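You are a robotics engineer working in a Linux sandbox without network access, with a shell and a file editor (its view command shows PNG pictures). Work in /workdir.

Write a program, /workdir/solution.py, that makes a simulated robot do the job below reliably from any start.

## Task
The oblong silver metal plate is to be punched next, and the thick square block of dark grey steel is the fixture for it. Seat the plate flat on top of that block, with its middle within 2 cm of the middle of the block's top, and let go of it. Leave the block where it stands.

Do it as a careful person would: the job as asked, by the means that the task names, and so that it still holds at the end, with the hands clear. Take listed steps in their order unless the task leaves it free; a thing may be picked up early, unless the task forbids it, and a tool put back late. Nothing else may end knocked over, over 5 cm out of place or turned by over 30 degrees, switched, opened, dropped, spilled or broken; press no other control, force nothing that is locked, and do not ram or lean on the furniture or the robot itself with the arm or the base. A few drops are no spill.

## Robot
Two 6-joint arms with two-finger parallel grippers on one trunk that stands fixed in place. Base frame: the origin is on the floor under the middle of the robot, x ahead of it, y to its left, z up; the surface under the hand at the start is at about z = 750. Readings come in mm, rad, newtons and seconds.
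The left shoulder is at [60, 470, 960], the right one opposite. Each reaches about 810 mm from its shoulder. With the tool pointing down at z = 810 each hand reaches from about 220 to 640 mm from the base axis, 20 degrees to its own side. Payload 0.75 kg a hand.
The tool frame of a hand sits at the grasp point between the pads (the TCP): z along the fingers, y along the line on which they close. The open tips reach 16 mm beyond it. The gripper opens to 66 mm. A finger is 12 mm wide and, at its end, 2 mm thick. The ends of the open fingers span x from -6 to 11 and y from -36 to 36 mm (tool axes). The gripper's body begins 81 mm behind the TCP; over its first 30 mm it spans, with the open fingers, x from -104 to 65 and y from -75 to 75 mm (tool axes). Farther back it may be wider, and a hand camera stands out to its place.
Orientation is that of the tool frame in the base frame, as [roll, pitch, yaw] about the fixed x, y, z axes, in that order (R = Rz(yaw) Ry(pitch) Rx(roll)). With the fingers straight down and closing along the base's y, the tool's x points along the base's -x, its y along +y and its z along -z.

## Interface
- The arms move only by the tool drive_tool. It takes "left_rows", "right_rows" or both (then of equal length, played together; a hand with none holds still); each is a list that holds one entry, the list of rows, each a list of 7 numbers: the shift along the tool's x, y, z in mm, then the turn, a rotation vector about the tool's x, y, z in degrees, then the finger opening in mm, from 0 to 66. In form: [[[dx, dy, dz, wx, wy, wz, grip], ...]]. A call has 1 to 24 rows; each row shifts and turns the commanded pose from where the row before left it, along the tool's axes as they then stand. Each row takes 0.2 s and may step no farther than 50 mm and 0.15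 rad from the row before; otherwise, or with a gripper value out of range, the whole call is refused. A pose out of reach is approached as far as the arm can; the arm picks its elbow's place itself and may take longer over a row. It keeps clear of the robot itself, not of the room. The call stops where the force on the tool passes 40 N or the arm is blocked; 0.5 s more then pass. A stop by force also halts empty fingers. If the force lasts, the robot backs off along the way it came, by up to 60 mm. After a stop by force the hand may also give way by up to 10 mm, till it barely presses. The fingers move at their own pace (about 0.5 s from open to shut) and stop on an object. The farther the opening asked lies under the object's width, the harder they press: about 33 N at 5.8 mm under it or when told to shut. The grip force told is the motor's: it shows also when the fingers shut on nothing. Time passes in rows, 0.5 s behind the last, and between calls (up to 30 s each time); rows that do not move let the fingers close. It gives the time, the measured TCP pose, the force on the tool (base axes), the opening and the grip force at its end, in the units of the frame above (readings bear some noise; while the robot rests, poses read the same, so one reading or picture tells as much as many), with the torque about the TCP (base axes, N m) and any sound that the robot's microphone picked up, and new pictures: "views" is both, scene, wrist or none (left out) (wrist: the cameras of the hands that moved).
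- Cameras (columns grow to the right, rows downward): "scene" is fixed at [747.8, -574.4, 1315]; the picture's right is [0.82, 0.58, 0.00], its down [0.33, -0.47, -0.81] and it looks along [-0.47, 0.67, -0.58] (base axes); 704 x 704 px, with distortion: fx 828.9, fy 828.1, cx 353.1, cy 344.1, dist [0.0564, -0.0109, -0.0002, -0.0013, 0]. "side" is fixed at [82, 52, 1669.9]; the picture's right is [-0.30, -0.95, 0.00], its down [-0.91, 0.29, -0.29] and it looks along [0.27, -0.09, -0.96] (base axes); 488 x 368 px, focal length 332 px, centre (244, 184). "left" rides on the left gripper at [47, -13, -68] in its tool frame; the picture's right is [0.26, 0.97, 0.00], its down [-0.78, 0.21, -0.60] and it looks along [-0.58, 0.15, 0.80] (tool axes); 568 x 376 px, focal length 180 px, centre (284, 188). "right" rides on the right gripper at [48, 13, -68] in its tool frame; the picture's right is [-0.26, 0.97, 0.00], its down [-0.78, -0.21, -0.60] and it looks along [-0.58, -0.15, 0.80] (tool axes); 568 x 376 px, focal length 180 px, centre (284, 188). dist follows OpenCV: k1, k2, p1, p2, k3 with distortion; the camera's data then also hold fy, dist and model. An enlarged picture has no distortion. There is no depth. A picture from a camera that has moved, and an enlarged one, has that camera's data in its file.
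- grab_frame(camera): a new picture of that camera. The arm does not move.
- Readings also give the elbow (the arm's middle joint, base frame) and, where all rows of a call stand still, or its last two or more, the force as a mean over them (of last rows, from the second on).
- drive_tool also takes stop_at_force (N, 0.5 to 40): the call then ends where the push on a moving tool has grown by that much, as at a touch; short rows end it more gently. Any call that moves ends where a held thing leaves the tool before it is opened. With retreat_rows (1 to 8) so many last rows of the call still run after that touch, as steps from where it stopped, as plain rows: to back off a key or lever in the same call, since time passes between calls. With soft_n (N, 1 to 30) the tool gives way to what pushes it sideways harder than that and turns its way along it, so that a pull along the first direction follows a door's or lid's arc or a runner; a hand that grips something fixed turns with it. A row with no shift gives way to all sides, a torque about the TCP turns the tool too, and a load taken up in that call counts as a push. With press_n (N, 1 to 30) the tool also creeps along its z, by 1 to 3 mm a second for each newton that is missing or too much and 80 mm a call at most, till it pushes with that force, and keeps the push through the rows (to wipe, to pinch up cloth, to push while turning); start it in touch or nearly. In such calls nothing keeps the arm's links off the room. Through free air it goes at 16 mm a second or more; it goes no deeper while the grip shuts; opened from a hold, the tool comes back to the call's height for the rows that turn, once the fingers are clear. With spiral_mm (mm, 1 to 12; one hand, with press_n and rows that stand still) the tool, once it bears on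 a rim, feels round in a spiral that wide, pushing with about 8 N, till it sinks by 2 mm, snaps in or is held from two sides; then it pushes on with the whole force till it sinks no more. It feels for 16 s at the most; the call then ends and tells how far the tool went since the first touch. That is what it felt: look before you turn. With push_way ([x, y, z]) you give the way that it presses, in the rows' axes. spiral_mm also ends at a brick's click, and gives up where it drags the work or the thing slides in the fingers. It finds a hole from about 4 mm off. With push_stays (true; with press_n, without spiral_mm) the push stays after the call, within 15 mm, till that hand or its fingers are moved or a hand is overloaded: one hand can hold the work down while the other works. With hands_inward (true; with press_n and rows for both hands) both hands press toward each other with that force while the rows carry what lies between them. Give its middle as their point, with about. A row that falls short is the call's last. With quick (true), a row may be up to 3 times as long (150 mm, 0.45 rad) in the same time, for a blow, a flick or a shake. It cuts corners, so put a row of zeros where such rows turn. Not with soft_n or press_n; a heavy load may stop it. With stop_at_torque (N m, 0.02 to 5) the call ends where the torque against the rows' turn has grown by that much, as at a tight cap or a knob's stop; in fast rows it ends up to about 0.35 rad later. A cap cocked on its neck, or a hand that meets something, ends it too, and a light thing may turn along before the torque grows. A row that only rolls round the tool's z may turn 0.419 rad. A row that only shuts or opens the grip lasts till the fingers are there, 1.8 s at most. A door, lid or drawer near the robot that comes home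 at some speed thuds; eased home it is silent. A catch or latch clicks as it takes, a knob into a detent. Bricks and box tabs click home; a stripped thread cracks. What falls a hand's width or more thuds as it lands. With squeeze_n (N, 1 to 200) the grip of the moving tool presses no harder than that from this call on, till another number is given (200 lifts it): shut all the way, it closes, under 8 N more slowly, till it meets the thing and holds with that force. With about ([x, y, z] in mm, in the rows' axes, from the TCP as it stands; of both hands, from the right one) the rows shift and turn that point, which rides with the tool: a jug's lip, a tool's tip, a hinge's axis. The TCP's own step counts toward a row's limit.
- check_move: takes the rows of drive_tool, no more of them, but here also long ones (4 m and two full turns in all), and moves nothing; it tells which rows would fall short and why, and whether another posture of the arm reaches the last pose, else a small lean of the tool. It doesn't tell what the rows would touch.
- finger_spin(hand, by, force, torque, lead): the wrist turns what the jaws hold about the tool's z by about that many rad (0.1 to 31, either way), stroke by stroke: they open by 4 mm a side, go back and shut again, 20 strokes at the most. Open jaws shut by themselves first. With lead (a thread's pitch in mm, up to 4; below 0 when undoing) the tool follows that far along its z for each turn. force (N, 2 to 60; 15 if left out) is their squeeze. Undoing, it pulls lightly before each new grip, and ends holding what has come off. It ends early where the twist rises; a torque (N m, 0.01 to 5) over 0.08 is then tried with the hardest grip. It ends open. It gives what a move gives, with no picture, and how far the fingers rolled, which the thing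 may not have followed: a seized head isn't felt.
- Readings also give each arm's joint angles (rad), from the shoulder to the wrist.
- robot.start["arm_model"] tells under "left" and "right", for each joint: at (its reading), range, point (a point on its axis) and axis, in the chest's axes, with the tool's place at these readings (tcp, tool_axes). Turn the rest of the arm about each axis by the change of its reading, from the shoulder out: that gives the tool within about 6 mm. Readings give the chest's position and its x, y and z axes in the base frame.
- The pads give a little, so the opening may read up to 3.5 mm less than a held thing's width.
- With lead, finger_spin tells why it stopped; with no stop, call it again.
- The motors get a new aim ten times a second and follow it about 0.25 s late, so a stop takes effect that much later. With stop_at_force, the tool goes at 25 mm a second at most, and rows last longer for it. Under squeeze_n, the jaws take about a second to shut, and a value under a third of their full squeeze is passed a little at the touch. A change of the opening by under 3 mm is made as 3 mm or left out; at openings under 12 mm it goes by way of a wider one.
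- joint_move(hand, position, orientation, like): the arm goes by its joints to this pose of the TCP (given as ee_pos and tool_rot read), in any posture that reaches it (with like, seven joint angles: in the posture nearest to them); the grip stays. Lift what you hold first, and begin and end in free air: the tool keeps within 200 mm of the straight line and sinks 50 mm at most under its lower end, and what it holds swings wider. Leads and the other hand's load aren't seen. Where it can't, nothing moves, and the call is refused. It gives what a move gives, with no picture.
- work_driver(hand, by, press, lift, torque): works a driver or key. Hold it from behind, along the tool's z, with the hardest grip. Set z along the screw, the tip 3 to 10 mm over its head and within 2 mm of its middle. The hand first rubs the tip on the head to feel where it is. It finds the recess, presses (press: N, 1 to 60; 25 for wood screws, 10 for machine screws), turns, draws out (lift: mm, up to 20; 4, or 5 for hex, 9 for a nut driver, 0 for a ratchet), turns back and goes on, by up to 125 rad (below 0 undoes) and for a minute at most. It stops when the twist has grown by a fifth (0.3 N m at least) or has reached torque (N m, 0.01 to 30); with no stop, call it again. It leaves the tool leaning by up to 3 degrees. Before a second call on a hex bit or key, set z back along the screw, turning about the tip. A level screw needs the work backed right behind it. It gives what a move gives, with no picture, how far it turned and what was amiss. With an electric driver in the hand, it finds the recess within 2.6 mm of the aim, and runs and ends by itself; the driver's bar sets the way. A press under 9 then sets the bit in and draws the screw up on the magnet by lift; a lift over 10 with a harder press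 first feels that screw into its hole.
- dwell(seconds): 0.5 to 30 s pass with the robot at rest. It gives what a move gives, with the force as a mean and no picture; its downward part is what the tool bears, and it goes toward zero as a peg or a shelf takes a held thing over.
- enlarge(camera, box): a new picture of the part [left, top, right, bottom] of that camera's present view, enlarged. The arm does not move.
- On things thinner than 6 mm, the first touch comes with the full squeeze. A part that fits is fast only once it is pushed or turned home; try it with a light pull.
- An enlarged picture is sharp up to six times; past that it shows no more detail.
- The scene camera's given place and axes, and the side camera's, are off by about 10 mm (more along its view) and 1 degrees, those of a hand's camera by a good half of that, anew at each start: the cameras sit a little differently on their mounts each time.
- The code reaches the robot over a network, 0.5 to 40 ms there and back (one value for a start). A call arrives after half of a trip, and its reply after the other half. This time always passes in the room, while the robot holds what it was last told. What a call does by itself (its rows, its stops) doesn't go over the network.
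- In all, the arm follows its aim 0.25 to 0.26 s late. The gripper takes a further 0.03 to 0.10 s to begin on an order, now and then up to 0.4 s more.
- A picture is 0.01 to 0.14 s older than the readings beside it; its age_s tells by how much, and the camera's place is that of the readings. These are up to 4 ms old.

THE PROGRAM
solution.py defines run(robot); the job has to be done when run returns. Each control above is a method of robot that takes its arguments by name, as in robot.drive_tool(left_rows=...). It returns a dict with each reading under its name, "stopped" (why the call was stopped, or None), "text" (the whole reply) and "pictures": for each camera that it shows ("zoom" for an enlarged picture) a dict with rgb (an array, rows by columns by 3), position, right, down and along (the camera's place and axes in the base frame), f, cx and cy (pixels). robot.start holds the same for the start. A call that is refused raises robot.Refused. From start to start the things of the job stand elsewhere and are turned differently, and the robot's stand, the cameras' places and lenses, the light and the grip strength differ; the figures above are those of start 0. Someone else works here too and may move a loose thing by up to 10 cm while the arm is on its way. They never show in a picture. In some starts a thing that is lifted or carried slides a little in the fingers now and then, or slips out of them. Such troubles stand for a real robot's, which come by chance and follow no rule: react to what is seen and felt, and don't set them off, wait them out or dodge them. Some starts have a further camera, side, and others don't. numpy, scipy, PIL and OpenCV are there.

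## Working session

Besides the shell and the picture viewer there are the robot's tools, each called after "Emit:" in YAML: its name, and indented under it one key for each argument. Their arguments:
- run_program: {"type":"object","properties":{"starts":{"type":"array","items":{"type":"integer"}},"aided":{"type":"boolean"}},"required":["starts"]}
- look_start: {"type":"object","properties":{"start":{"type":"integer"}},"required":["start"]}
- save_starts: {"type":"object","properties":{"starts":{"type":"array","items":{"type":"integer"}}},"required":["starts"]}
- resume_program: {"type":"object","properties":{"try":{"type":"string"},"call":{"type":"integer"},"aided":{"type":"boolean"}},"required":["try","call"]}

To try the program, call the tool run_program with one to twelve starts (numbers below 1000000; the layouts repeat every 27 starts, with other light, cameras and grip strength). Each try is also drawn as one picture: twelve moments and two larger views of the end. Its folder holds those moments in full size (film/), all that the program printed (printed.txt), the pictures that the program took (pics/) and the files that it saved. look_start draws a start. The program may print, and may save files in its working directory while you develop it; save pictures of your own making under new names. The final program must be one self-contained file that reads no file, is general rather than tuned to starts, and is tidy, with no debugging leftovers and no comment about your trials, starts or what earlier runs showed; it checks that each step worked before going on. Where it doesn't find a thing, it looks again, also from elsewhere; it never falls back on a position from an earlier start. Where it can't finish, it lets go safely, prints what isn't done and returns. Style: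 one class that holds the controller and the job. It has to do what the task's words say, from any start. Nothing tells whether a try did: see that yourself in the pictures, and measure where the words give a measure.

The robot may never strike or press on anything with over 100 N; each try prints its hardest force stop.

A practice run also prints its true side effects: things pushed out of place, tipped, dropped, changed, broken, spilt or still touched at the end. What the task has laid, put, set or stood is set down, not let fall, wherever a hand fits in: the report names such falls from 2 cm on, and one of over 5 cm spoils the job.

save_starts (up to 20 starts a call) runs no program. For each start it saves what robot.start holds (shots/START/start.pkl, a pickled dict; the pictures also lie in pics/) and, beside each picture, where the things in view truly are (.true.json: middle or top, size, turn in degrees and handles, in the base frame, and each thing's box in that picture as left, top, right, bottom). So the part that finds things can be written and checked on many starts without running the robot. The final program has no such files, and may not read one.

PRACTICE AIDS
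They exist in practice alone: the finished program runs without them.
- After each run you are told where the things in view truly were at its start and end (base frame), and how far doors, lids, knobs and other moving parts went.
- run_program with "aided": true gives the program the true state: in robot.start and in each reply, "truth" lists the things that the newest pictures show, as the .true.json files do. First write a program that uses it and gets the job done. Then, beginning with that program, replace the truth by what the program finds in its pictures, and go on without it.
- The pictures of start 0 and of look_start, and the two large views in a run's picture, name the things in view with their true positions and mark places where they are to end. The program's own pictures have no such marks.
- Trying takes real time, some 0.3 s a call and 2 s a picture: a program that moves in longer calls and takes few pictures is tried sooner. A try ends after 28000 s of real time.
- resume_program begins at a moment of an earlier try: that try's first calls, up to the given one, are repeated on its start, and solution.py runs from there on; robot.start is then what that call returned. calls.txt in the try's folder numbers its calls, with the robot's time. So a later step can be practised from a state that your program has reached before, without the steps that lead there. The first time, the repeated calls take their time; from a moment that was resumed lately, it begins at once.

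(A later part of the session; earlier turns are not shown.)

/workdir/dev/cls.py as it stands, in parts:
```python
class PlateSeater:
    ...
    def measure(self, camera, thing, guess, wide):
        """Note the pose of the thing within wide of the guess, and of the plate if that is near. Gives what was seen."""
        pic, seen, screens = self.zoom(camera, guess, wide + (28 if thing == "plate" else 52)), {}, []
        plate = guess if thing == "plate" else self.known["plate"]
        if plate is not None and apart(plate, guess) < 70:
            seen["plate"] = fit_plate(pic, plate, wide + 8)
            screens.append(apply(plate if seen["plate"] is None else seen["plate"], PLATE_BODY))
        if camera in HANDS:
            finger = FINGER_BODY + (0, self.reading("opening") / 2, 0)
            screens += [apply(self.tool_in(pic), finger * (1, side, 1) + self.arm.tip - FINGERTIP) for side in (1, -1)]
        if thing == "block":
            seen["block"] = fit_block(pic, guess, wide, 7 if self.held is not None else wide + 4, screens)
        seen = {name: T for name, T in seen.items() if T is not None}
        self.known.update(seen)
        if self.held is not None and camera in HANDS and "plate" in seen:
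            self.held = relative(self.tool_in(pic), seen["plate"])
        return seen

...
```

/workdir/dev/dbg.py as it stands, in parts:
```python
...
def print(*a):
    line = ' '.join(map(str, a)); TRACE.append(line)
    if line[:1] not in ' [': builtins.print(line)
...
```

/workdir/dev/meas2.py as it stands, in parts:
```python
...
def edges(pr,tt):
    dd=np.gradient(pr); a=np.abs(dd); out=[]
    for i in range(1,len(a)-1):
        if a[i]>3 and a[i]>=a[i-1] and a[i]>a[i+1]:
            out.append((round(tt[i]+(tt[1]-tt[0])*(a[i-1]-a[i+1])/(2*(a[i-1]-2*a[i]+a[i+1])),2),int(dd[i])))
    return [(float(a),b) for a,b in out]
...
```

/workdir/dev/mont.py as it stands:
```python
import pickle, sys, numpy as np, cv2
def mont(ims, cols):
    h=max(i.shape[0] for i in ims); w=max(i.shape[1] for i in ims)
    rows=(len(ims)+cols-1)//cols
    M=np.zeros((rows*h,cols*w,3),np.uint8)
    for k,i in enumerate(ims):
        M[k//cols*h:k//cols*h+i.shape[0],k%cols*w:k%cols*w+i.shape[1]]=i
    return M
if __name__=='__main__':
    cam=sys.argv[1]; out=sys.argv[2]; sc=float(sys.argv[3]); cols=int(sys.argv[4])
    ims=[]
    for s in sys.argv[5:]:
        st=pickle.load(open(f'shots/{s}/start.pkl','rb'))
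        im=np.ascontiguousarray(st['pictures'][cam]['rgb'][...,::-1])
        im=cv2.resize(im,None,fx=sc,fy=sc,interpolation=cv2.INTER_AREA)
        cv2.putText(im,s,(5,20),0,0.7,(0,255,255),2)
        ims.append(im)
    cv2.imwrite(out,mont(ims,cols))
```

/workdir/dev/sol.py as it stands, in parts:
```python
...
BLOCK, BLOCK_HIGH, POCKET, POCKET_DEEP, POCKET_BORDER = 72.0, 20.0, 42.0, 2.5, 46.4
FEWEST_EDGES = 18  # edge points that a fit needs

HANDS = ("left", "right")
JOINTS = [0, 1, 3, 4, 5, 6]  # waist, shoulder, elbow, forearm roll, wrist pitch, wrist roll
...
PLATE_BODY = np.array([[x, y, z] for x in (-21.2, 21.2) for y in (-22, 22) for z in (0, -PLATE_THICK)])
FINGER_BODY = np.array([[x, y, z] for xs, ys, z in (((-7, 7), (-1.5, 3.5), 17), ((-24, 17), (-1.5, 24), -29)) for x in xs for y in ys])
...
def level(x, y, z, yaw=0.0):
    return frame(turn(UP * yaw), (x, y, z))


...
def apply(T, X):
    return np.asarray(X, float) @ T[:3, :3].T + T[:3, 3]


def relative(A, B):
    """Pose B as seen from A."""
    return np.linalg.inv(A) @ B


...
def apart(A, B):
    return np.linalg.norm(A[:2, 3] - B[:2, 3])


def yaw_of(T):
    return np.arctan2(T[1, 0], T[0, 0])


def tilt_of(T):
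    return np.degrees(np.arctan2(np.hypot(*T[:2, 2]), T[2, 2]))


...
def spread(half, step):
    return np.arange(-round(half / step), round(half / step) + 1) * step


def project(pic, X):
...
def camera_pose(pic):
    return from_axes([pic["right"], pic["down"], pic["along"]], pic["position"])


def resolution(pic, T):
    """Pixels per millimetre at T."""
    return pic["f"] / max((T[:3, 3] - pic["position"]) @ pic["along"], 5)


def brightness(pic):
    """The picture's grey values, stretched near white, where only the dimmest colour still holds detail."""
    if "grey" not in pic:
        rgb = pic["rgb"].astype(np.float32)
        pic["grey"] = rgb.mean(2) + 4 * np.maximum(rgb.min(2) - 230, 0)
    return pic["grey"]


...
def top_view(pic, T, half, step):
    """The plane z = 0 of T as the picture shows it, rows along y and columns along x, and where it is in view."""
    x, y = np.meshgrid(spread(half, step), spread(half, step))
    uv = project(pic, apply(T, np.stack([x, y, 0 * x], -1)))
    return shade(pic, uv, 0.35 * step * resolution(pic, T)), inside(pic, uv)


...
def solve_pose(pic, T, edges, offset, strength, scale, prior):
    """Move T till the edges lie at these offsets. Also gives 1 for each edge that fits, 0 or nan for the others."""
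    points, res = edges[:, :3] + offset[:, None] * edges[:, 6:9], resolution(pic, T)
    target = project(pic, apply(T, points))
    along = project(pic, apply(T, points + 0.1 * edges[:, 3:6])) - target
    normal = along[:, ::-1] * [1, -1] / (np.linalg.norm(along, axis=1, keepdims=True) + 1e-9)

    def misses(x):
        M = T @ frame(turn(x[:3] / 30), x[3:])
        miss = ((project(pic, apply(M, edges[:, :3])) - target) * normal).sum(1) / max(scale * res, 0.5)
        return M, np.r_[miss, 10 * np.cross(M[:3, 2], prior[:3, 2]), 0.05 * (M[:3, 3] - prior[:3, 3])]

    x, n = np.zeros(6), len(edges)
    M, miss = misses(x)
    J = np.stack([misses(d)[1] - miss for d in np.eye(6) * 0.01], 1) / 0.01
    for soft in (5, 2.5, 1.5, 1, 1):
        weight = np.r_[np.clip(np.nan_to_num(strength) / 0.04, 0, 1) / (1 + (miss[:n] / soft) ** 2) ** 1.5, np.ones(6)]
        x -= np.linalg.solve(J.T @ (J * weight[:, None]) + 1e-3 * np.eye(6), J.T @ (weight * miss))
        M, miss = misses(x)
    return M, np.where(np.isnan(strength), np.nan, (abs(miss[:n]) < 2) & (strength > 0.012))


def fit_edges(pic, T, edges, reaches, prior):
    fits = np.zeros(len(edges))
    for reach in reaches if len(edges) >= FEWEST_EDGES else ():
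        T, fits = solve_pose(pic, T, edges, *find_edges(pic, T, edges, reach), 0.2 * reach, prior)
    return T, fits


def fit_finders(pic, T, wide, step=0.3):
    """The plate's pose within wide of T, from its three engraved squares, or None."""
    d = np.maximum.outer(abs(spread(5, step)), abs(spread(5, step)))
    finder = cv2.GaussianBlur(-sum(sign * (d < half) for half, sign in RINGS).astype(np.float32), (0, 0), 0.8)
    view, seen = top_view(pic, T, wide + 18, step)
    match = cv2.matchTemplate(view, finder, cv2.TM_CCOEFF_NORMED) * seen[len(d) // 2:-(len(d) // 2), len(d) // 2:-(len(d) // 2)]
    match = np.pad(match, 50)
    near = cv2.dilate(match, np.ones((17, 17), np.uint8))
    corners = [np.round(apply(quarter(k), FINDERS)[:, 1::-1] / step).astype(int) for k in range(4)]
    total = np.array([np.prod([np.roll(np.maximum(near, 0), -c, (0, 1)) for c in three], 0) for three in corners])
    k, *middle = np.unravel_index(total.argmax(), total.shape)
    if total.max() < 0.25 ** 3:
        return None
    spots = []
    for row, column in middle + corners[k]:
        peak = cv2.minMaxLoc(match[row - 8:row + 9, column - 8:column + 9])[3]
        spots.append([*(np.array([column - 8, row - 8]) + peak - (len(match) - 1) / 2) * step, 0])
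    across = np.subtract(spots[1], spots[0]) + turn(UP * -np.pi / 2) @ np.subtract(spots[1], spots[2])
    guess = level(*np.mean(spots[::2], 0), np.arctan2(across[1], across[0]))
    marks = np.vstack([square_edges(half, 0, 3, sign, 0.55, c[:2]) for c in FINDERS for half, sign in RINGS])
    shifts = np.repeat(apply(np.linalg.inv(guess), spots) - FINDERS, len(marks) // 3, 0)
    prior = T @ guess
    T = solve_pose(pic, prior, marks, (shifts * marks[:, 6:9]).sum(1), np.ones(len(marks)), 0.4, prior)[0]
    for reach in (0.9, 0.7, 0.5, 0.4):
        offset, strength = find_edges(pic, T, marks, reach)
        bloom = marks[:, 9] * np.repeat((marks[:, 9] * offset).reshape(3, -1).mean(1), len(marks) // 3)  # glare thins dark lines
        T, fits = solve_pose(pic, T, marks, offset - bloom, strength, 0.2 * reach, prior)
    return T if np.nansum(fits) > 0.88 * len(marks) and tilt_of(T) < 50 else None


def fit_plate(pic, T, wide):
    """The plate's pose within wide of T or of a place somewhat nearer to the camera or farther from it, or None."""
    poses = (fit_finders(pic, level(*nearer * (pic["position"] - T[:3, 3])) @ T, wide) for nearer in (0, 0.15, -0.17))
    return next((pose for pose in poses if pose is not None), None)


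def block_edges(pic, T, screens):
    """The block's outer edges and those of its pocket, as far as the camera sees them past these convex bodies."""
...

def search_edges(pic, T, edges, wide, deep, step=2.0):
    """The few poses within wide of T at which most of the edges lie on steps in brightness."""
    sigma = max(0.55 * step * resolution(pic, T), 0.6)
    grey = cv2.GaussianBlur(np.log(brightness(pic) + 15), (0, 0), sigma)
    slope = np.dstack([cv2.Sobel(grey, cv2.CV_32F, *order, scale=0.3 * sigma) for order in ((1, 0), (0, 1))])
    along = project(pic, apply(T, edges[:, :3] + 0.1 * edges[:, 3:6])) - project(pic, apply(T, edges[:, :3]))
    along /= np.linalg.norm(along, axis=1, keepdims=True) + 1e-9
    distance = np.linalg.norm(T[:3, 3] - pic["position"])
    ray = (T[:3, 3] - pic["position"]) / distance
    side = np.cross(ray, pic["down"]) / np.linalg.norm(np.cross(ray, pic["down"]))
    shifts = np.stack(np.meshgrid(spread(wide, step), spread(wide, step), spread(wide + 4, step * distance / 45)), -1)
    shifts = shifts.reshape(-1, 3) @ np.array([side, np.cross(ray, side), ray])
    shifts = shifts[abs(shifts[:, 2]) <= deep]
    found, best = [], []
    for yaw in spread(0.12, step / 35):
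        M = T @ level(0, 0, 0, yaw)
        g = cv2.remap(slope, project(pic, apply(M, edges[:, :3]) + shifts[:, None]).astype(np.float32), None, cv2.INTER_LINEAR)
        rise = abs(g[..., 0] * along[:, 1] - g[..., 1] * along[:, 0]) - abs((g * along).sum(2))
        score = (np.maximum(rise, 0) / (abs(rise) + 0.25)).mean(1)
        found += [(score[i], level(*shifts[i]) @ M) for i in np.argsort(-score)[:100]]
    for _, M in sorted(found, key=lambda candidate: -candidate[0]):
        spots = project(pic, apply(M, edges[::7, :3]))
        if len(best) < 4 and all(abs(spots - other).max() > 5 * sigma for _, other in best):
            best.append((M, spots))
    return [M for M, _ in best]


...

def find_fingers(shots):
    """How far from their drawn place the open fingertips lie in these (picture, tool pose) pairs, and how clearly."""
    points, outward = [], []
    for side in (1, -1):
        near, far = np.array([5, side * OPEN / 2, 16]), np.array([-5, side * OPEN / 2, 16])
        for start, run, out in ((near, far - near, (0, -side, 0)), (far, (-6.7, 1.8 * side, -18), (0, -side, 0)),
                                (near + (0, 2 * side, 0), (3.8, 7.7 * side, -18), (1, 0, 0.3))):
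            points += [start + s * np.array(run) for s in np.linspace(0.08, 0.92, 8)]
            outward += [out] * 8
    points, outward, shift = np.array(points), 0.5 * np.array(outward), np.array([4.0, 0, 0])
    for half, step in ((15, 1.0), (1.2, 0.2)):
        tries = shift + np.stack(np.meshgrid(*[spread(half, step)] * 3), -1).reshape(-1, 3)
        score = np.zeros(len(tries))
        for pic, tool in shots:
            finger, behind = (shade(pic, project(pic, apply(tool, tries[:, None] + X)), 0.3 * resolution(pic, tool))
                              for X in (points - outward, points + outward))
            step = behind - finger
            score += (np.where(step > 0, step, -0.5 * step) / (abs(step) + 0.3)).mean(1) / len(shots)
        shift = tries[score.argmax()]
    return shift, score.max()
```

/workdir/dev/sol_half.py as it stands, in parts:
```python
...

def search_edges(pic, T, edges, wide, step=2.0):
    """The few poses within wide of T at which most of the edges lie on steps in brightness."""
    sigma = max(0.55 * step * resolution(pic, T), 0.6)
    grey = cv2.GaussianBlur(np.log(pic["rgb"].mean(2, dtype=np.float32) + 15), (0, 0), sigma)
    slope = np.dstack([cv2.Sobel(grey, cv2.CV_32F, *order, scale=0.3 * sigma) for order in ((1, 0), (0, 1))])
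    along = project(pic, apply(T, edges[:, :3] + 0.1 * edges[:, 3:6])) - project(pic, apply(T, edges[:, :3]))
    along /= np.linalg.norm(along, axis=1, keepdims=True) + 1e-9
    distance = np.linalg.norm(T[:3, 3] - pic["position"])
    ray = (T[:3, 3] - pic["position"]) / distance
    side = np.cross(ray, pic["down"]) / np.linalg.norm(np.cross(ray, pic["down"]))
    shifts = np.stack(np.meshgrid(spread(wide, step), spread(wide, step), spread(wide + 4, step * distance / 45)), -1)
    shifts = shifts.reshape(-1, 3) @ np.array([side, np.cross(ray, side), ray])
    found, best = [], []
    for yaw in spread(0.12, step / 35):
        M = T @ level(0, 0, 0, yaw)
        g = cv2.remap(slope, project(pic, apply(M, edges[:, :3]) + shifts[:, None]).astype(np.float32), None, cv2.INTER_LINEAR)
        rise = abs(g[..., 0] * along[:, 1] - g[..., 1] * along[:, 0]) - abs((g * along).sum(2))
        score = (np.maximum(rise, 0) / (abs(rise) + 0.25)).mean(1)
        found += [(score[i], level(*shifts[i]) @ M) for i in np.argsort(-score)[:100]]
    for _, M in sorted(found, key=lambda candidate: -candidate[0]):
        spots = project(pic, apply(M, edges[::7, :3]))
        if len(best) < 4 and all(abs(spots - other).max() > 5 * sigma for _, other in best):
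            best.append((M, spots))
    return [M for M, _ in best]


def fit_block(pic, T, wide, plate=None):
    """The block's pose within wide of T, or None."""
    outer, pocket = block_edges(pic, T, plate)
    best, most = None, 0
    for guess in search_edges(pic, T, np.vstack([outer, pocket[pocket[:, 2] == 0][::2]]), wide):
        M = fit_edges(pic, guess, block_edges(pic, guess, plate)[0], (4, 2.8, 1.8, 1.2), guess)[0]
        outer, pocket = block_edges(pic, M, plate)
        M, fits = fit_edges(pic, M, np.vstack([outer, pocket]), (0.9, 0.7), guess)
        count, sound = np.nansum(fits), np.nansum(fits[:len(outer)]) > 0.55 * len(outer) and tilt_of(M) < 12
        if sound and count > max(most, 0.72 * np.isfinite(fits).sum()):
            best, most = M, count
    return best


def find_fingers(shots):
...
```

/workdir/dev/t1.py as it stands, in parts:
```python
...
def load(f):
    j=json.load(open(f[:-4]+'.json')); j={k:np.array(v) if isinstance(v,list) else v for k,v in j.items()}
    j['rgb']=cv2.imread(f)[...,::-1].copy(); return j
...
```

View /workdir/dev/m1.png

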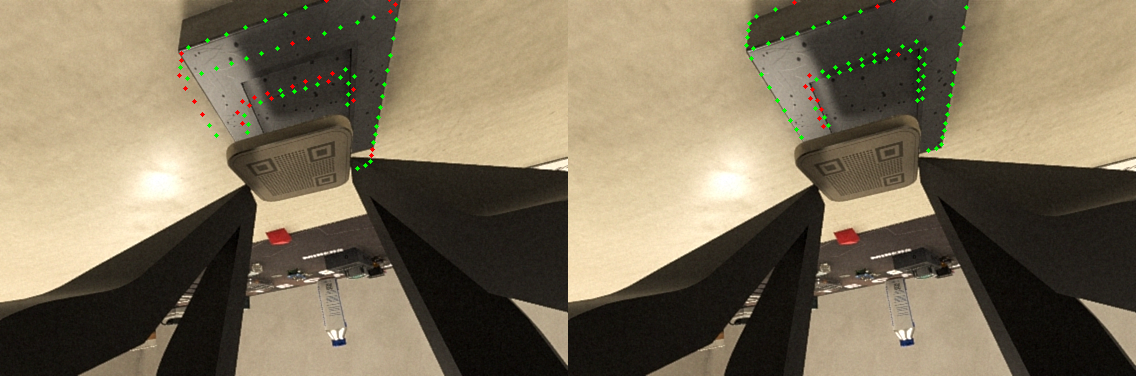

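```bash
cd /workdir; cat > dev/t46.py <<'EOF'
# build regression cases for fit_block from the logs
import pickle,sys,glob,re
exec(open('dev/sol.py').read())
cases=[]
for f in sorted(glob.glob('runs/0[2-9]*/log.pkl')):
    if '039' in f: continue
    try: tr=open(f[:-7]+'trace.txt').read().split('\n')
    except FileNotFoundError: continue
    L=pickle.load(open(f,'rb')); mounts={}; info={}; tip=np.zeros(3); opening=66
    for line in tr:
        m=re.match(r'  fingers \[(.*?)\]',line)
        if m: tip=np.array(m[1].split(),float)
        m=re.match(r'  see#(\d+) (\w+) (\w+)',line)
        if m: info[m[1]]=(m[3],' tip [' in line,tip)
    for l in L:
        if l.get('grab') and l.get('tool') is not None: mounts[l['cam']]=relative(l['tool'],camera_pose(l['pic']))
    for a,b in zip(L,L[1:]+L[-1:]):
        if 'guess' not in a or 'known' not in a or a['tag'] not in info or info[a['tag']][0]!='block': continue
        t=a['truth']; 
        if 'steel punching block' not in t: continue
        _,held,tip=info[a['tag']]; pic=a['pic']; pic.pop('grey',0); scr=[]; P=a['known']['plate']; seenP=None
        if P is not None and apart(P,a['guess'])<70:
            seenP=fit_plate(pic,P,a['radius']-52+8); scr.append(apply(P if seenP is None else seenP,PLATE_BODY))
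        if a['cam'] in HANDS:
            if a['cam'] not in mounts: continue
            finger=FINGER_BODY+(0,(39.5 if held else 66)/2,0); tool=camera_pose(pic)@np.linalg.inv(mounts[a['cam']])
            scr+=[apply(tool,finger*(1,s,1)+tip) for s in (1,-1)]
        pic.pop('grey',0)
        cases.append(dict(name=f[5:-8]+':'+a['tag'],cam=a['cam'],pic=pic,T=a['guess'],wide=a['radius']-52,held=held,screens=scr,P=seenP,
                          tB=np.array(t['steel punching block']['centre']),tyaw=t['steel punching block']['yaw'],tP=np.array(t['oblong blank backup plate']['centre'])))
for i in (0,1):
    for c in pickle.load(open(f'dev/blockcases{i}.pkl','rb')):
        cases.append(dict(name=c['name'],cam=c['cam'],pic=c['pic'],T=c['T'],wide=14,held=False,screens=[],P=None,d=c['d']))
print(len(cases)); pickle.dump(cases,open('dev/blockreg.pkl','wb'))
EOF
python3 dev/t46.py
python3 - <<'EOF'
s=open('/workdir/dev/sol.py').read()
s=s.replace('''    """Move T till the edges lie at these offsets. Also gives 1 for each edge that fits, 0 or nan for the others."""''','''    """Move T till the edges lie at these offsets. Also gives the strength of each edge that fits, else 0 or nan."""''')
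s=s.replace('''    return M, np.where(np.isnan(strength), np.nan, (abs(miss[:n]) < 2) & (strength > 0.012))''','''    return M, strength * (abs(miss[:n]) < 2)''')
s=s.replace('''np.nansum(fits) > 0.88 * len(marks)''','''np.mean(fits > FAINT) > 0.88''')
s=s.replace('''FEWEST_EDGES = 18  # edge points that a fit needs
''','''FEWEST_EDGES = 18  # edge points that a fit needs
FAINT, CLEAR = 0.012, 0.08  # the least steps in brightness that count as a mark and as an outline
''')
open('/workdir/dev/sol.py','w').write(s)
EOF
cat > dev/t47.py <<'EOF'
# all candidates for each regression case
import pickle,sys
exec(open('dev/sol.py').read())
out=[]
for c in pickle.load(open('dev/blockreg.pkl','rb'))[int(sys.argv[1])::2]:
    pic,T,wide,scr=c['pic'],c['T'],c['wide'],c['screens']; C=[]
    outer,pocket=block_edges(pic,T,scr)
    if len(outer)>=FEWEST_EDGES:
      for guess in [T]+search_edges(pic, T, np.vstack([outer, pocket[pocket[:, 2] == 0][::2]]), wide, wide+4):
        M = fit_edges(pic, guess, block_edges(pic, guess, scr)[0], (4, 2.8, 1.8, 1.2), guess)[0]
        o,p = block_edges(pic, M, scr)
        M, fits = fit_edges(pic, M, np.vstack([o,p]), (0.9, 0.7), guess)
        C.append((M,fits,o,np.exp(np.median(top_view(pic,M,32,2)[0]))-15))
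    c.pop('pic'); out.append(dict(c,C=C))
pickle.dump(out,open(f'dev/blockcand{sys.argv[1]}.pkl','wb'))
EOF
(OMP_NUM_THREADS=1 python3 dev/t47.py 0 & OMP_NUM_THREADS=1 python3 dev/t47.py 1; wait)
```

```text
608
```

```bash
cd /workdir; cat > dev/t48.py <<'EOF'
import pickle,sys,collections
exec(open('dev/sol.py').read())
np.set_printoptions(precision=2, suppress=True, linewidth=200)
A=pickle.load(open('dev/blockcand0.pkl','rb'))+pickle.load(open('dev/blockcand1.pkl','rb'))
def right(c,M):
    if 'd' in c: return c['d']<100
    if c['P'] is not None and c['cam'] in HANDS:
        d=c['P'][:3,3]-M[:3,3]; t=c['tP']+[0,0,2.25]-c['tB']-[0,0,10]
        return np.linalg.norm(d-t)<2.5+.1*np.linalg.norm(t) and np.linalg.norm(M[:2,3]-c['tB'][:2])<40
    return np.linalg.norm(M[:2,3]-c['tB'][:2])<35 and abs((np.degrees(yaw_of(M))-c['tyaw']+45)%90-45)<7
def old(c):
    best,most=None,-1e9; deep=7 if c['held'] else c['wide']+4
    for M,f,o,g in c['C']:
        n=len(o); w=np.r_[np.ones(n),np.full(len(f)-n,.4)]; good,bad=w@(f>.012),w@(f<=.012)
        sc=good-1.5*bad-2*tilt_of(relative(c['T'],M))
        if (f[:n]>.012).sum()>max(.55*n,18) and good>2.1*bad and sc>most and tilt_of(M)<12 and abs(M[2,3]-c['T'][2,3])<deep+2: best,most=M,sc
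    return best
def new(c,clear=.08,frac=.45,ratio=2.1,strict=True):
    best,most=None,-1e9
    for M,f,o,g in c['C']:
        n=len(o); w=np.r_[np.ones(n),np.full(len(f)-n,.4)]; th=np.r_[np.full(n,clear),np.full(len(f)-n,.012)]; good,bad=w@(f>th),w@(f<=th)
        sc=good-1.5*bad-2*tilt_of(relative(c['T'],M))
        ok=(f[:n]>clear).sum()>max(frac*n,18) and good>ratio*bad and tilt_of(M)<12 and abs(M[2,3]-c['T'][2,3])<40
        if strict:
            top=o[:,2]>-1
            for nrm in ([1,0],[0,1],[-1,0],[0,-1]):
                s=f[:n][top&(o[:,6:8]==nrm).all(1)]; s=s[np.isfinite(s)]
                if len(s)>=7 and (s>clear).mean()<.35: ok=False
        if ok and sc>most: best,most=M,sc
    return best
def ev(fn,show=False,**k):
    cnt=collections.Counter()
    for c in A:
        M=fn(c,**k); could=any(right(c,m) for m,*_ in c['C'])
        kind='ok' if M is not None and right(c,M) else 'FALSE' if M is not None else 'miss' if could else 'none'
        cnt[kind]+=1
        if show and kind in show:
            print(kind,c['name'],c['cam'],c['wide'],c['held'],c.get('d',''),[(int(right(c,m)),int((f[:len(o)]>.08).sum()),int(np.isfinite(f[:len(o)]).sum()),len(o),int((f[len(o):]>.012).sum()),int(np.isfinite(f[len(o):]).sum()),round(g)) for m,f,o,g in c['C'] if m is M or (M is None and right(c,m))][:2])
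    print(fn.__name__,k,dict(cnt))
if __name__=='__main__':
  ev(old)
  for clear in (.05,.08,.11):
    for ratio in (1.6,2.1,2.6):
        for strict in (False,True): ev(new,clear=clear,ratio=ratio,strict=strict)
  ev(new,show=('FALSE','miss'))
EOF
python3 dev/t48.py
```

```text
old {} {'ok': 230, 'none': 270, 'FALSE': 95, 'miss': 13}
new {'clear': 0.05, 'ratio': 1.6, 'strict': False} {'ok': 236, 'none': 341, 'FALSE': 24, 'miss': 7}
new {'clear': 0.05, 'ratio': 1.6, 'strict': True} {'ok': 218, 'FALSE': 19, 'miss': 24, 'none': 347}
new {'clear': 0.05, 'ratio': 2.1, 'strict': False} {'ok': 235, 'none': 358, 'FALSE': 7, 'miss': 8}
new {'clear': 0.05, 'ratio': 2.1, 'strict': True} {'ok': 218, 'FALSE': 7, 'miss': 24, 'none': 359}
new {'clear': 0.05, 'ratio': 2.6, 'strict': False} {'ok': 232, 'miss': 11, 'none': 360, 'FALSE': 5}
new {'clear': 0.05, 'ratio': 2.6, 'strict': True} {'ok': 216, 'miss': 27, 'none': 361, 'FALSE': 4}
new {'clear': 0.08, 'ratio': 1.6, 'strict': False} {'ok': 236, 'none': 355, 'FALSE': 10, 'miss': 7}
new {'clear': 0.08, 'ratio': 1.6, 'strict': True} {'ok': 218, 'FALSE': 5, 'miss': 24, 'none': 361}
new {'clear': 0.08, 'ratio': 2.1, 'strict': False} {'ok': 234, 'none': 361, 'FALSE': 4, 'miss': 9}
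new {'clear': 0.08, 'ratio': 2.1, 'strict': True} {'ok': 218, 'FALSE': 4, 'miss': 24, 'none': 362}
new {'clear': 0.08, 'ratio': 2.6, 'strict': False} {'ok': 232, 'miss': 11, 'none': 363, 'FALSE': 2}
new {'clear': 0.08, 'ratio': 2.6, 'strict': True} {'ok': 216, 'miss': 27, 'none': 363, 'FALSE': 2}
new {'clear': 0.11, 'ratio': 1.6, 'strict': False} {'ok': 236, 'none': 361, 'FALSE': 4, 'miss': 7}
new {'clear': 0.11, 'ratio': 1.6, 'strict': True} {'ok': 207, 'FALSE': 3, 'miss': 35, 'none': 363}
new {'clear': 0.11, 'ratio': 2.1, 'strict': False} {'ok': 233, 'miss': 10, 'none': 362, 'FALSE': 3}
new {'clear': 0.11, 'ratio': 2.1, 'strict': True} {'ok': 207, 'FALSE': 3, 'miss': 35, 'none': 363}
new {'clear': 0.11, 'ratio': 2.6, 'strict': False} {'ok': 230, 'miss': 13, 'none': 363, 'FALSE': 2}
new {'clear': 0.11, 'ratio': 2.6, 'strict': True} {'ok': 206, 'miss': 37, 'none': 363, 'FALSE': 2}
FALSE 029_start27:34 right 16 True  [(0, 32, 43, 43, 6, 19, 79)]
miss 029_start27:51 right 8 True  [(1, 40, 54, 54, 8, 9, 75), (1, 40, 54, 54, 8, 9, 75)]
FALSE 029_start43:42 right 16 True  [(0, 40, 55, 55, 0, 0, 265)]
miss 029_start43:56 right 8 True  [(1, 43, 56, 56, 18, 21, 224), (1, 43, 56, 56, 18, 21, 224)]
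miss 029_start43:70 right 8 True  [(1, 44, 56, 56, 12, 12, 228), (1, 44, 56, 56, 12, 12, 228)]
miss 029_start53:4 scene 14 False  [(1, 66, 88, 88, 88, 90, 56), (1, 26, 88, 88, 54, 81, 56)]
miss 038_start57:4 scene 14 False  [(1, 73, 88, 88, 40, 81, 159), (1, 73, 88, 88, 40, 81, 159)]
miss 038_start57:9 right 14 False  [(1, 49, 72, 74, 14, 81, 120), (1, 49, 72, 74, 14, 81, 120)]
miss 038_start57:13 right 14 False  [(1, 36, 73, 74, 11, 81, 133), (1, 41, 74, 74, 11, 81, 137)]
miss 038_start57:45 right 14 False  [(1, 55, 74, 74, 64, 81, 55), (1, 55, 74, 74, 64, 81, 55)]
miss 038_start61:95 left 16 True  [(1, 29, 35, 55, 41, 44, 86), (1, 29, 35, 55, 40, 44, 86)]
miss 039_start54:2 scene 14 False 30.621257340306148 [(1, 72, 88, 88, 76, 81, 61), (1, 72, 88, 88, 76, 81, 61)]
miss 039_start75:20 right 14 False 5.519863867765655 [(1, 9, 74, 74, 12, 81, 59), (1, 41, 70, 74, 55, 81, 58)]
miss 039_start75:22 right 14 False 89.67377234426196 [(1, 5, 88, 88, 8, 90, 35), (1, 10, 85, 88, 3, 90, 36)]
miss 039_start72:20 right 14 False 9.103504840626613 [(1, 29, 88, 88, 23, 90, 72), (1, 35, 88, 88, 47, 90, 72)]
miss 039_start78:22 right 14 False 17.588516165374426 [(1, 11, 88, 88, 23, 90, 90), (1, 20, 83, 88, 37, 90, 88)]
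miss 039_start80:2 scene 14 False 29.743201369076782 [(1, 73, 88, 88, 81, 81, 57), (1, 73, 88, 88, 81, 81, 57)]
miss 029_start27:52 right 8 True  [(1, 40, 54, 54, 8, 9, 79), (1, 40, 54, 54, 8, 9, 79)]
miss 029_start43:57 right 8 True  [(1, 43, 56, 56, 18, 21, 223), (1, 43, 56, 56, 18, 21, 223)]
FALSE 029_start45:9 right 14 False  [(0, 74, 74, 74, 56, 81, 121)]
miss 029_start47:44 right 8 True  [(1, 34, 48, 48, 23, 23, 76), (1, 34, 48, 48, 23, 23, 76)]
miss 038_start54:4 scene 14 False  [(1, 74, 88, 88, 75, 81, 70), (1, 74, 88, 88, 75, 81, 70)]
miss 038_start54:161 scene 14 False  [(1, 42, 88, 88, 63, 81, 66), (1, 53, 88, 88, 71, 81, 66)]
miss 038_start57:10 right 14 False  [(1, 44, 58, 74, 11, 81, 120), (1, 41, 58, 74, 14, 81, 122)]
FALSE 039_start76:14 side 14 False 290.99860767861867 [(0, 63, 88, 88, 49, 81, 10)]
miss 039_start76:21 right 14 False 82.01371836467361 [(1, 24, 74, 74, 2, 81, 206), (1, 23, 74, 74, 4, 81, 206)]
miss 039_start80:3 scene 14 False 13.78081619637184 [(1, 49, 88, 88, 32, 81, 57), (1, 74, 88, 88, 79, 81, 57)]
miss 039_start80:22 right 14 False 22.24052557590007 [(1, 6, 37, 74, 21, 49, 76), (1, 32, 32, 74, 42, 45, 73)]
new {} {'ok': 218, 'FALSE': 4, 'miss': 24, 'none': 362}
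```

```bash
cd /workdir; cat > dev/t49.py <<'EOF'
import sys; sys.argv=['']; __name__='x'
exec(open('dev/t48.py').read())
ev(new,show=('FALSE','miss'),clear=.1,ratio=1.9,strict=False)
# margins: best ratio of negatives and worst of positives
R=[]
for c in A:
    for M,f,o,g in c['C']:
        n=len(o); w=np.r_[np.ones(n),np.full(len(f)-n,.4)]; th=np.r_[np.full(n,.1),np.full(len(f)-n,.012)]; good,bad=w@(f>th),w@(f<=th)
        if not right(c,M) and (f[:n]>.1).sum()>max(.45*n,18) and tilt_of(M)<12 and abs(M[2,3]-c['T'][2,3])<40 and not any(right(c,m) for m,*_ in c['C']): R.append((round(good/(bad+1e-9),2),c['name'],c['cam'],c['held'],round(g)))
for r in sorted(set(R))[::-1][:16]: print(r)
EOF
python3 dev/t49.py
```

```text
FALSE 029_start43:42 right 16 True  [(0, 40, 55, 55, 0, 0, 265)]
miss 038_start57:9 right 14 False  [(1, 49, 72, 74, 14, 81, 120), (1, 49, 72, 74, 14, 81, 120)]
miss 038_start57:13 right 14 False  [(1, 36, 73, 74, 11, 81, 133), (1, 41, 74, 74, 11, 81, 137)]
miss 039_start75:20 right 14 False 5.519863867765655 [(1, 9, 74, 74, 12, 81, 59), (1, 41, 70, 74, 55, 81, 58)]
miss 039_start75:22 right 14 False 89.67377234426196 [(1, 5, 88, 88, 8, 90, 35), (1, 10, 85, 88, 3, 90, 36)]
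miss 039_start78:22 right 14 False 17.588516165374426 [(1, 11, 88, 88, 23, 90, 90), (1, 20, 83, 88, 37, 90, 88)]
FALSE 029_start45:9 right 14 False  [(0, 74, 74, 74, 56, 81, 121)]
miss 038_start57:10 right 14 False  [(1, 44, 58, 74, 11, 81, 120), (1, 41, 58, 74, 14, 81, 122)]
FALSE 038_start71:32 left 16 True  [(0, 32, 45, 45, 18, 26, 82)]
miss 039_start76:21 right 14 False 82.01371836467361 [(1, 24, 74, 74, 2, 81, 206), (1, 23, 74, 74, 4, 81, 206)]
miss 039_start80:22 right 14 False 22.24052557590007 [(1, 6, 37, 74, 21, 49, 76), (1, 32, 32, 74, 42, 45, 73)]
new {'clear': 0.1, 'ratio': 1.9, 'strict': False} {'ok': 235, 'none': 362, 'FALSE': 3, 'miss': 8}
(np.float64(9.64), '029_start45:9', 'right', False, 121)
(np.float64(2.42), '038_start71:32', 'left', True, 82)
(np.float64(1.7), '039_start54:12', 'side', False, 6)
(np.float64(1.65), '039_start75:3', 'scene', False, 7)
(np.float64(1.64), '039_start54:16', 'side', False, 6)
(np.float64(1.59), '039_start81:35', 'right', False, 8)
(np.float64(1.55), '039_start72:26', 'right', False, 18)
(np.float64(1.49), '039_start54:16', 'side', False, 6)
(np.float64(1.47), '039_start75:3', 'scene', False, 7)
(np.float64(1.43), '039_start54:35', 'right', False, 8)
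(np.float64(1.42), '038_start54:5', 'scene', False, 5)
(np.float64(1.41), '039_start78:26', 'right', False, 20)
(np.float64(1.39), '039_start78:33', 'right', False, 8)
(np.float64(1.39), '039_start74:16', 'side', False, 8)
(np.float64(1.37), '039_start76:14', 'side', False, 10)
(np.float64(1.35), '039_start78:33', 'right', False, 8)
```

```bash
cd /workdir; cat > dev/t50.py <<'EOF'
import sys; __name__='x'
exec(open('dev/t48.py').read())
from mont import mont
pics={c['name']:c['pic'] for c in pickle.load(open('dev/blockreg.pkl','rb')) if c['name'] in sys.argv[1:]}
ims=[]
for c in A:
    if c['name'] in pics:
        M=new(c,clear=.1,ratio=1.9,strict=False); im=np.ascontiguousarray(pics[c['name']]['rgb'][...,::-1])
        print(c['name'],'guess',c['T'][:3,3],None if M is None else (M[:3,3],np.degrees(yaw_of(M)),tilt_of(M)),c.get('tB'),c.get('tyaw'), None if c['P'] is None or M is None else (c['P'][:3,3]-M[:3,3],c['tP']+[0,0,2.25]-c['tB']-[0,0,10]))
        m,f,o,g=next((x for x in c['C'] if x[0] is M),max(c['C'],key=lambda x:(x[1]>.1).sum()))
        for u,s in zip(project(pics[c['name']],apply(m,o[:,:3])),f): cv2.circle(im,tuple(u.astype(int)),2,(0,255,0) if s>.1 else (0,0,255),-1)
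        cv2.putText(im,c['name'],(5,16),0,0.6,(0,255,255),2); ims.append(cv2.resize(im,None,fx=.8,fy=.8,interpolation=cv2.INTER_AREA))
cv2.imwrite('dev/m1.png',mont(ims,3))
EOF
python3 dev/t50.py 029_start43:42 029_start45:9 038_start71:32 038_start57:9 039_start75:20 039_start76:21
```

```text
029_start43:42 guess [307.85  32.23 755.25] (array([308.01,  41.63, 743.08]), np.float64(88.20374140141627), np.float64(6.050860484381801)) [312.  35. 760.] 91.0 (array([ -2.22, -24.6 ,  27.97]), array([ -6.  , -17.  ,  11.25]))
038_start57:9 guess [303.39 164.35 770.  ] None [314. 145. 760.] 20.0 None
039_start75:20 guess [388.75  81.81 770.  ] None None None None
029_start45:9 guess [331.34 113.69 770.  ] (array([334.65, 114.27, 767.6 ]), np.float64(0.874072369542695), np.float64(7.655045747518284)) [351. 120. 760.] 173.0 None
038_start71:32 guess [256.34 137.92 766.24] (array([236.6 , 143.61, 748.13]), np.float64(-150.3169592761634), np.float64(4.991538693562647)) [252. 151. 760.] -56.0 (array([25.54,  3.69, 48.26]), array([23.  , -1.  , 31.25]))
039_start76:21 guess [441.  -28.5 770. ] None None None None
```

View /workdir/dev/m1.png

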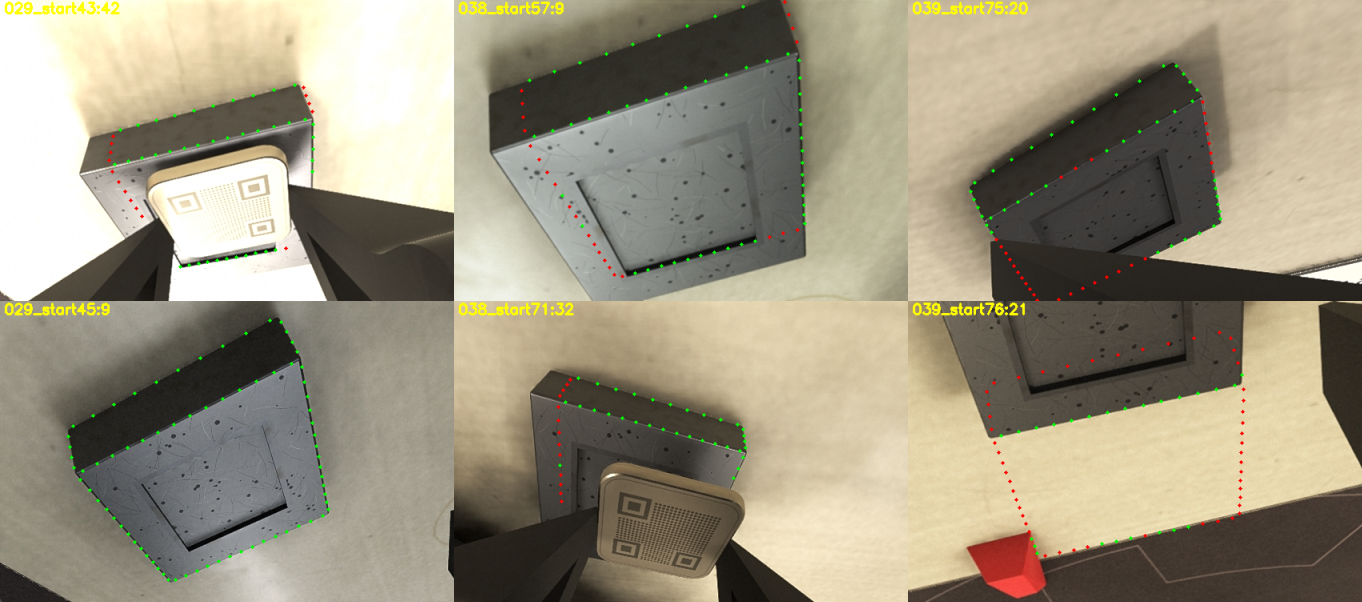

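```bash
cd /workdir; python3 - <<'EOF'
s=open('/workdir/dev/sol.py').read()
a=s.index('def search_edges'); b=s.index('def find_fingers')
new='''def search_edges(pic, T, edges, wide, step=2.0):
    """The few poses within wide of T, or somewhat more along the view, at which most of the edges lie on steps in brightness."""
    sigma = max(0.55 * step * resolution(pic, T), 0.6)
    grey = cv2.GaussianBlur(np.log(brightness(pic) + 15), (0, 0), sigma)
    slope = np.dstack([cv2.Sobel(grey, cv2.CV_32F, *order, scale=0.3 * sigma) for order in ((1, 0), (0, 1))])
    along = project(pic, apply(T, edges[:, :3] + 0.1 * edges[:, 3:6])) - project(pic, apply(T, edges[:, :3]))
    along /= np.linalg.norm(along, axis=1, keepdims=True) + 1e-9
    distance = np.linalg.norm(T[:3, 3] - pic["position"])
    ray = (T[:3, 3] - pic["position"]) / distance
    side = np.cross(ray, pic["down"]) / np.linalg.norm(np.cross(ray, pic["down"]))
    shifts = np.stack(np.meshgrid(spread(wide, step), spread(wide, step), spread(1.8 * wide, step * distance / 45)), -1)
    shifts = shifts.reshape(-1, 3) @ np.array([side, np.cross(ray, side), ray])
    found, best = [], []
    for yaw in spread(0.12, step / 35):
        M = T @ level(0, 0, 0, yaw)
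        g = cv2.remap(slope, project(pic, apply(M, edges[:, :3]) + shifts[:, None]).astype(np.float32), None, cv2.INTER_LINEAR)
        rise = abs(g[..., 0] * along[:, 1] - g[..., 1] * along[:, 0]) - abs((g * along).sum(2))
        score = (np.maximum(rise, 0) / (abs(rise) + 0.25)).mean(1)
        found += [(score[i], level(*shifts[i]) @ M) for i in np.argsort(-score)[:100]]
    for _, M in sorted(found, key=lambda candidate: -candidate[0]):
        spots = project(pic, apply(M, edges[::7, :3]))
        if len(best) < 9 and all(abs(spots - other).max() > 5 * sigma for _, other in best):
            best.append((M, spots))
    return [M for M, _ in best]


def fit_block(pic, T, wide, screens):
    """The block's pose within wide of T, or None. Its outline must be clear; glare may wash the pocket's edges out."""
    outer, pocket = block_edges(pic, T, screens)
    if len(outer) < FEWEST_EDGES:
        return None
    best, most = None, -np.inf
    for guess in [T, *search_edges(pic, T, np.vstack([outer, pocket[pocket[:, 2] == 0][::2]]), wide)]:
        M = fit_edges(pic, guess, block_edges(pic, guess, screens)[0], (4, 2.8, 1.8, 1.2), guess)[0]
        outer, pocket = block_edges(pic, M, screens)
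        M, fits = fit_edges(pic, M, np.vstack([outer, pocket]), (0.9, 0.7), guess)
        outline, marks = np.split(fits, [len(outer)])
        good, bad = np.sum(outline > CLEAR) + 0.4 * np.sum(marks > FAINT), np.sum(outline <= CLEAR) + 0.4 * np.sum(marks <= FAINT)
        sound = np.sum(outline > CLEAR) > max(0.45 * len(outer), FEWEST_EDGES) and good > 1.9 * bad
        plausible = tilt_of(M) < 12 and abs(M[2, 3] - T[2, 3]) < 2.5 * wide and np.median(top_view(pic, M, 30, 3)[0]) > BLACK
        score = good - 1.5 * bad - 2 * tilt_of(relative(T, M))
        if sound and plausible and score > most:
            best, most = M, score
    return best


'''
s=s[:a]+new+s[b:]
s=s.replace('''FAINT, CLEAR = 0.012, 0.08  # the least steps in brightness that count as a mark and as an outline
''','''FAINT, CLEAR = 0.012, 0.1  # the least steps in shade that count as a mark and as an outline
BLACK = 3.6  # steel is never of a darker shade
''')
open('/workdir/dev/sol.py','w').write(s)
s=open('/workdir/dev/cls.py').read()
s=s.replace("fit_block(pic, guess, wide, 7 if self.held is not None else wide + 4, screens)","fit_block(pic, guess, wide, screens)")
open('/workdir/dev/cls.py','w').write(s)
EOF
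cat > dev/t51.py <<'EOF'
import pickle,sys,time,collections
exec(open('dev/sol.py').read())
np.set_printoptions(precision=1, suppress=True, linewidth=200)
def right(c,M):
    if 'd' in c: return c['d']<100
    if c['P'] is not None and c['cam'] in HANDS:
        d=c['P'][:3,3]-M[:3,3]; t=c['tP']+[0,0,2.25]-c['tB']-[0,0,10]
        return np.linalg.norm(d-t)<2.5+.1*np.linalg.norm(t) and np.linalg.norm(M[:2,3]-c['tB'][:2])<40
    return np.linalg.norm(M[:2,3]-c['tB'][:2])<35 and abs((np.degrees(yaw_of(M))-c['tyaw']+45)%90-45)<9
cnt=collections.Counter(); tt=[]
for c in pickle.load(open('dev/blockreg.pkl','rb'))[int(sys.argv[1])::2]:
    t=time.process_time(); M=fit_block(c['pic'],c['T'],c['wide'],c['screens']); tt.append(time.process_time()-t)
    near=c['d']<45 if 'd' in c else np.linalg.norm(c['T'][:2,3]-c['tB'][:2])<45
    kind='ok' if M is not None and right(c,M) else 'FALSE' if M is not None else 'miss' if near else 'none'
    cnt[kind]+=1
    if kind in('FALSE','miss'): print(kind,c['name'],c['cam'],c['wide'],c['held'],c['T'][:3,3],None if M is None else M[:3,3],c.get('tB'),flush=True)
print(cnt,np.mean(tt),max(tt))
EOF
(OMP_NUM_THREADS=1 python3 dev/t51.py 0 & OMP_NUM_THREADS=1 python3 dev/t51.py 1; wait)
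```

```text
FALSE 029_start43:42 right 16 True [307.8  32.2 755.3] [308.   41.6 743.1] [312.  35. 760.]
miss 038_start50:78 right 16 True [332.3 -21.6 764.3] None [316.  -6. 760.]
miss 038_start50:76 right 14 True [330.4 -22.3 770. ] None [316.  -6. 760.]
miss 038_start50:80 right 8 True [346.7 -17.6 770.8] None [316.  -6. 760.]
miss 038_start57:10 right 14 False [289.8 177.8 770. ] None [314. 145. 760.]
miss 038_start61:97 left 14 True [308.4 118.5 770. ] None [339. 137. 760.]
FALSE 038_start71:32 left 16 True [256.3 137.9 766.2] [233.4 138.1 733.9] [252. 151. 760.]
miss 039_start75:20 right 14 False [388.8  81.8 770. ] None None
miss 039_start78:22 right 14 False [339.8 -26.  770. ] None None
miss 039_start80:22 right 14 False [287.1 122.8 770. ] None None
Counter({'none': 181, 'ok': 118, 'miss': 4, 'FALSE': 1}) 0.3269634012927631 0.477518486000001
Counter({'none': 179, 'ok': 120, 'miss': 4, 'FALSE': 1}) 0.33815779359539466 0.4877651930000013
```

```bash
cd /workdir; cat > dev/t52.py <<'EOF'
import pickle,sys
exec(open('dev/sol.py').read())
np.set_printoptions(precision=1, suppress=True, linewidth=200)
from mont import mont
ims=[]
for c in pickle.load(open('dev/blockreg.pkl','rb')):
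  if c['name'] in sys.argv[1:]:
    pic,T,wide,screens=c['pic'],c['T'],c['wide'],c['screens']
    t=c['tP']+[0,0,2.25]-c['tB']-[0,0,10]; R=T.copy(); R[:3,3]=c['P'][:3,3]-t
    print(c['name'],'guess',T[:3,3],'expected',R[:3,3])
    outer,pocket=block_edges(pic,T,screens)
    for guess in [R,T,*search_edges(pic, T, np.vstack([outer, pocket[pocket[:, 2] == 0][::2]]), wide)]:
        M = fit_edges(pic, guess, block_edges(pic, guess, screens)[0], (4, 2.8, 1.8, 1.2), guess)[0]
        outer, pocket = block_edges(pic, M, screens)
        M, fits = fit_edges(pic, M, np.vstack([outer, pocket]), (0.9, 0.7), guess)
        outline, marks = np.split(fits, [len(outer)])
        good, bad = np.sum(outline > CLEAR) + 0.4 * np.sum(marks > FAINT), np.sum(outline <= CLEAR) + 0.4 * np.sum(marks <= FAINT)
        print('  ',guess[:3,3],M[:3,3],round(good,1),round(bad,1),round(tilt_of(relative(T,M)),1))
        if guess is R:
            im=np.ascontiguousarray(pic['rgb'][...,::-1])
            for u,s in zip(project(pic,apply(M,outer[:,:3])),outline): cv2.circle(im,tuple(u.astype(int)),2,(0,255,0) if s>.1 else (0,0,255),-1)
            for u in project(pic,apply(T,block_edges(pic,T,screens)[0][:,:3])): cv2.circle(im,tuple(u.astype(int)),1,(255,0,0),-1)
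            ims.append(im)
cv2.imwrite('dev/m1.png',mont(ims,2))
EOF
python3 dev/t52.py 029_start43:42 038_start71:32; grep -h 'see#3[0-4]' runs/038_start71/trace.txt | cut -c1-200
```

```text
029_start43:42 guess [307.8  32.2 755.3] expected [311.8  34.  759.8]
   [311.8  34.  759.8] [312.1  33.5 758.6] 42.4 22.0 1.1
   [307.8  32.2 755.3] [310.4  37.7 750.6] 35.0 21.4 1.8
   [312.7  33.9 757.5] [312.1  33.4 758.7] 42.6 21.8 1.1
   [306.9  43.1 742. ] [308.   41.6 743.1] 40.0 15.0 4.1
   [323.3  44.4 737.3] [321.3  41.3 742. ] 39.2 16.8 4.0
   [319.   38.9 747.3] [319.3  39.1 746.5] 29.6 26.0 4.8
   [304.1  52.  734.4] [304.9  53.5 731.6] 25.0 26.0 0.7
   [315.1  42.5 742.4] [318.6  41.2 742.4] 38.6 14.8 4.0
   [307.9  51.  733.9] [307.7  48.8 735.7] 25.0 28.0 2.8
   [304.2  57.9 740.1] [306.4  59.8 737.4] 20.8 28.0 3.3
   [303.   46.7 737. ] [306.4  46.4 737.6] 31.0 22.0 1.5
038_start71:32 guess [256.3 137.9 766.2] expected [239.1 148.3 765.1]
   [239.1 148.3 765.1] [240.5 150.3 765.1] 52.0 0.0 1.0
   [256.3 137.9 766.2] [256.2 139.8 770.6] 13.4 53.4 12.6
   [245.6 149.1 774.3] [244.4 149.6 772.6] 34.4 26.2 2.7
   [235.4 139.3 741.4] [233.4 138.1 733.9] 41.4 14.4 5.9
   [244.3 138.  758.6] [244.4 137.6 757.4] 28.6 21.6 1.3
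   [251.1 148.5 778.7] [246.6 149.  776.5] 33.2 24.8 2.9
   [228.2 130.8 756.7] [225.5 128.6 751.7] 7.0 32.0 5.3
   [249.9 152.3 784.8] [247.  151.8 781. ] 21.8 34.8 5.2
   [249.7 149.9 778.9] [245.6 149.5 775.1] 28.8 29.2 3.8
   [254.5 147.9 791.5] [253.1 148.  789. ] 29.6 31.2 6.7
   [247.2 150.2 780.2] [247.1 148.9 777.4] 30.4 27.6 3.1
  see#30 left plate P [491.9 325.6 786.6] [-176.2    5.    -0.9] tip [-2.7 -0.2 -2.8] TRUE [499.0, 341.0, 789.0] -172.0 5 B [252.0, 151.0] -56.0
  see#32 left block B [240.5 150.3 765.1] [-149.9    1.4   -0.8] rel [-18.  13.  31.] [-0.2  8.1 -0.4] tip [-2.7 -0.2 -2.8] TRUE [275.0, 150.0, 799.0] 124.0 8 B [252.0, 151.0] -56.0
  see#34 left block B [239.4 148.6 765.9] [-150.1    1.2   -0.7] rel [-4.7  3.2 17.7] [0.3 6.2 0.3] tip [-2.7 -0.2 -2.8] TRUE [259.0, 151.0, 786.0] 124.0 6 B [252.0, 151.0] -56.0
```

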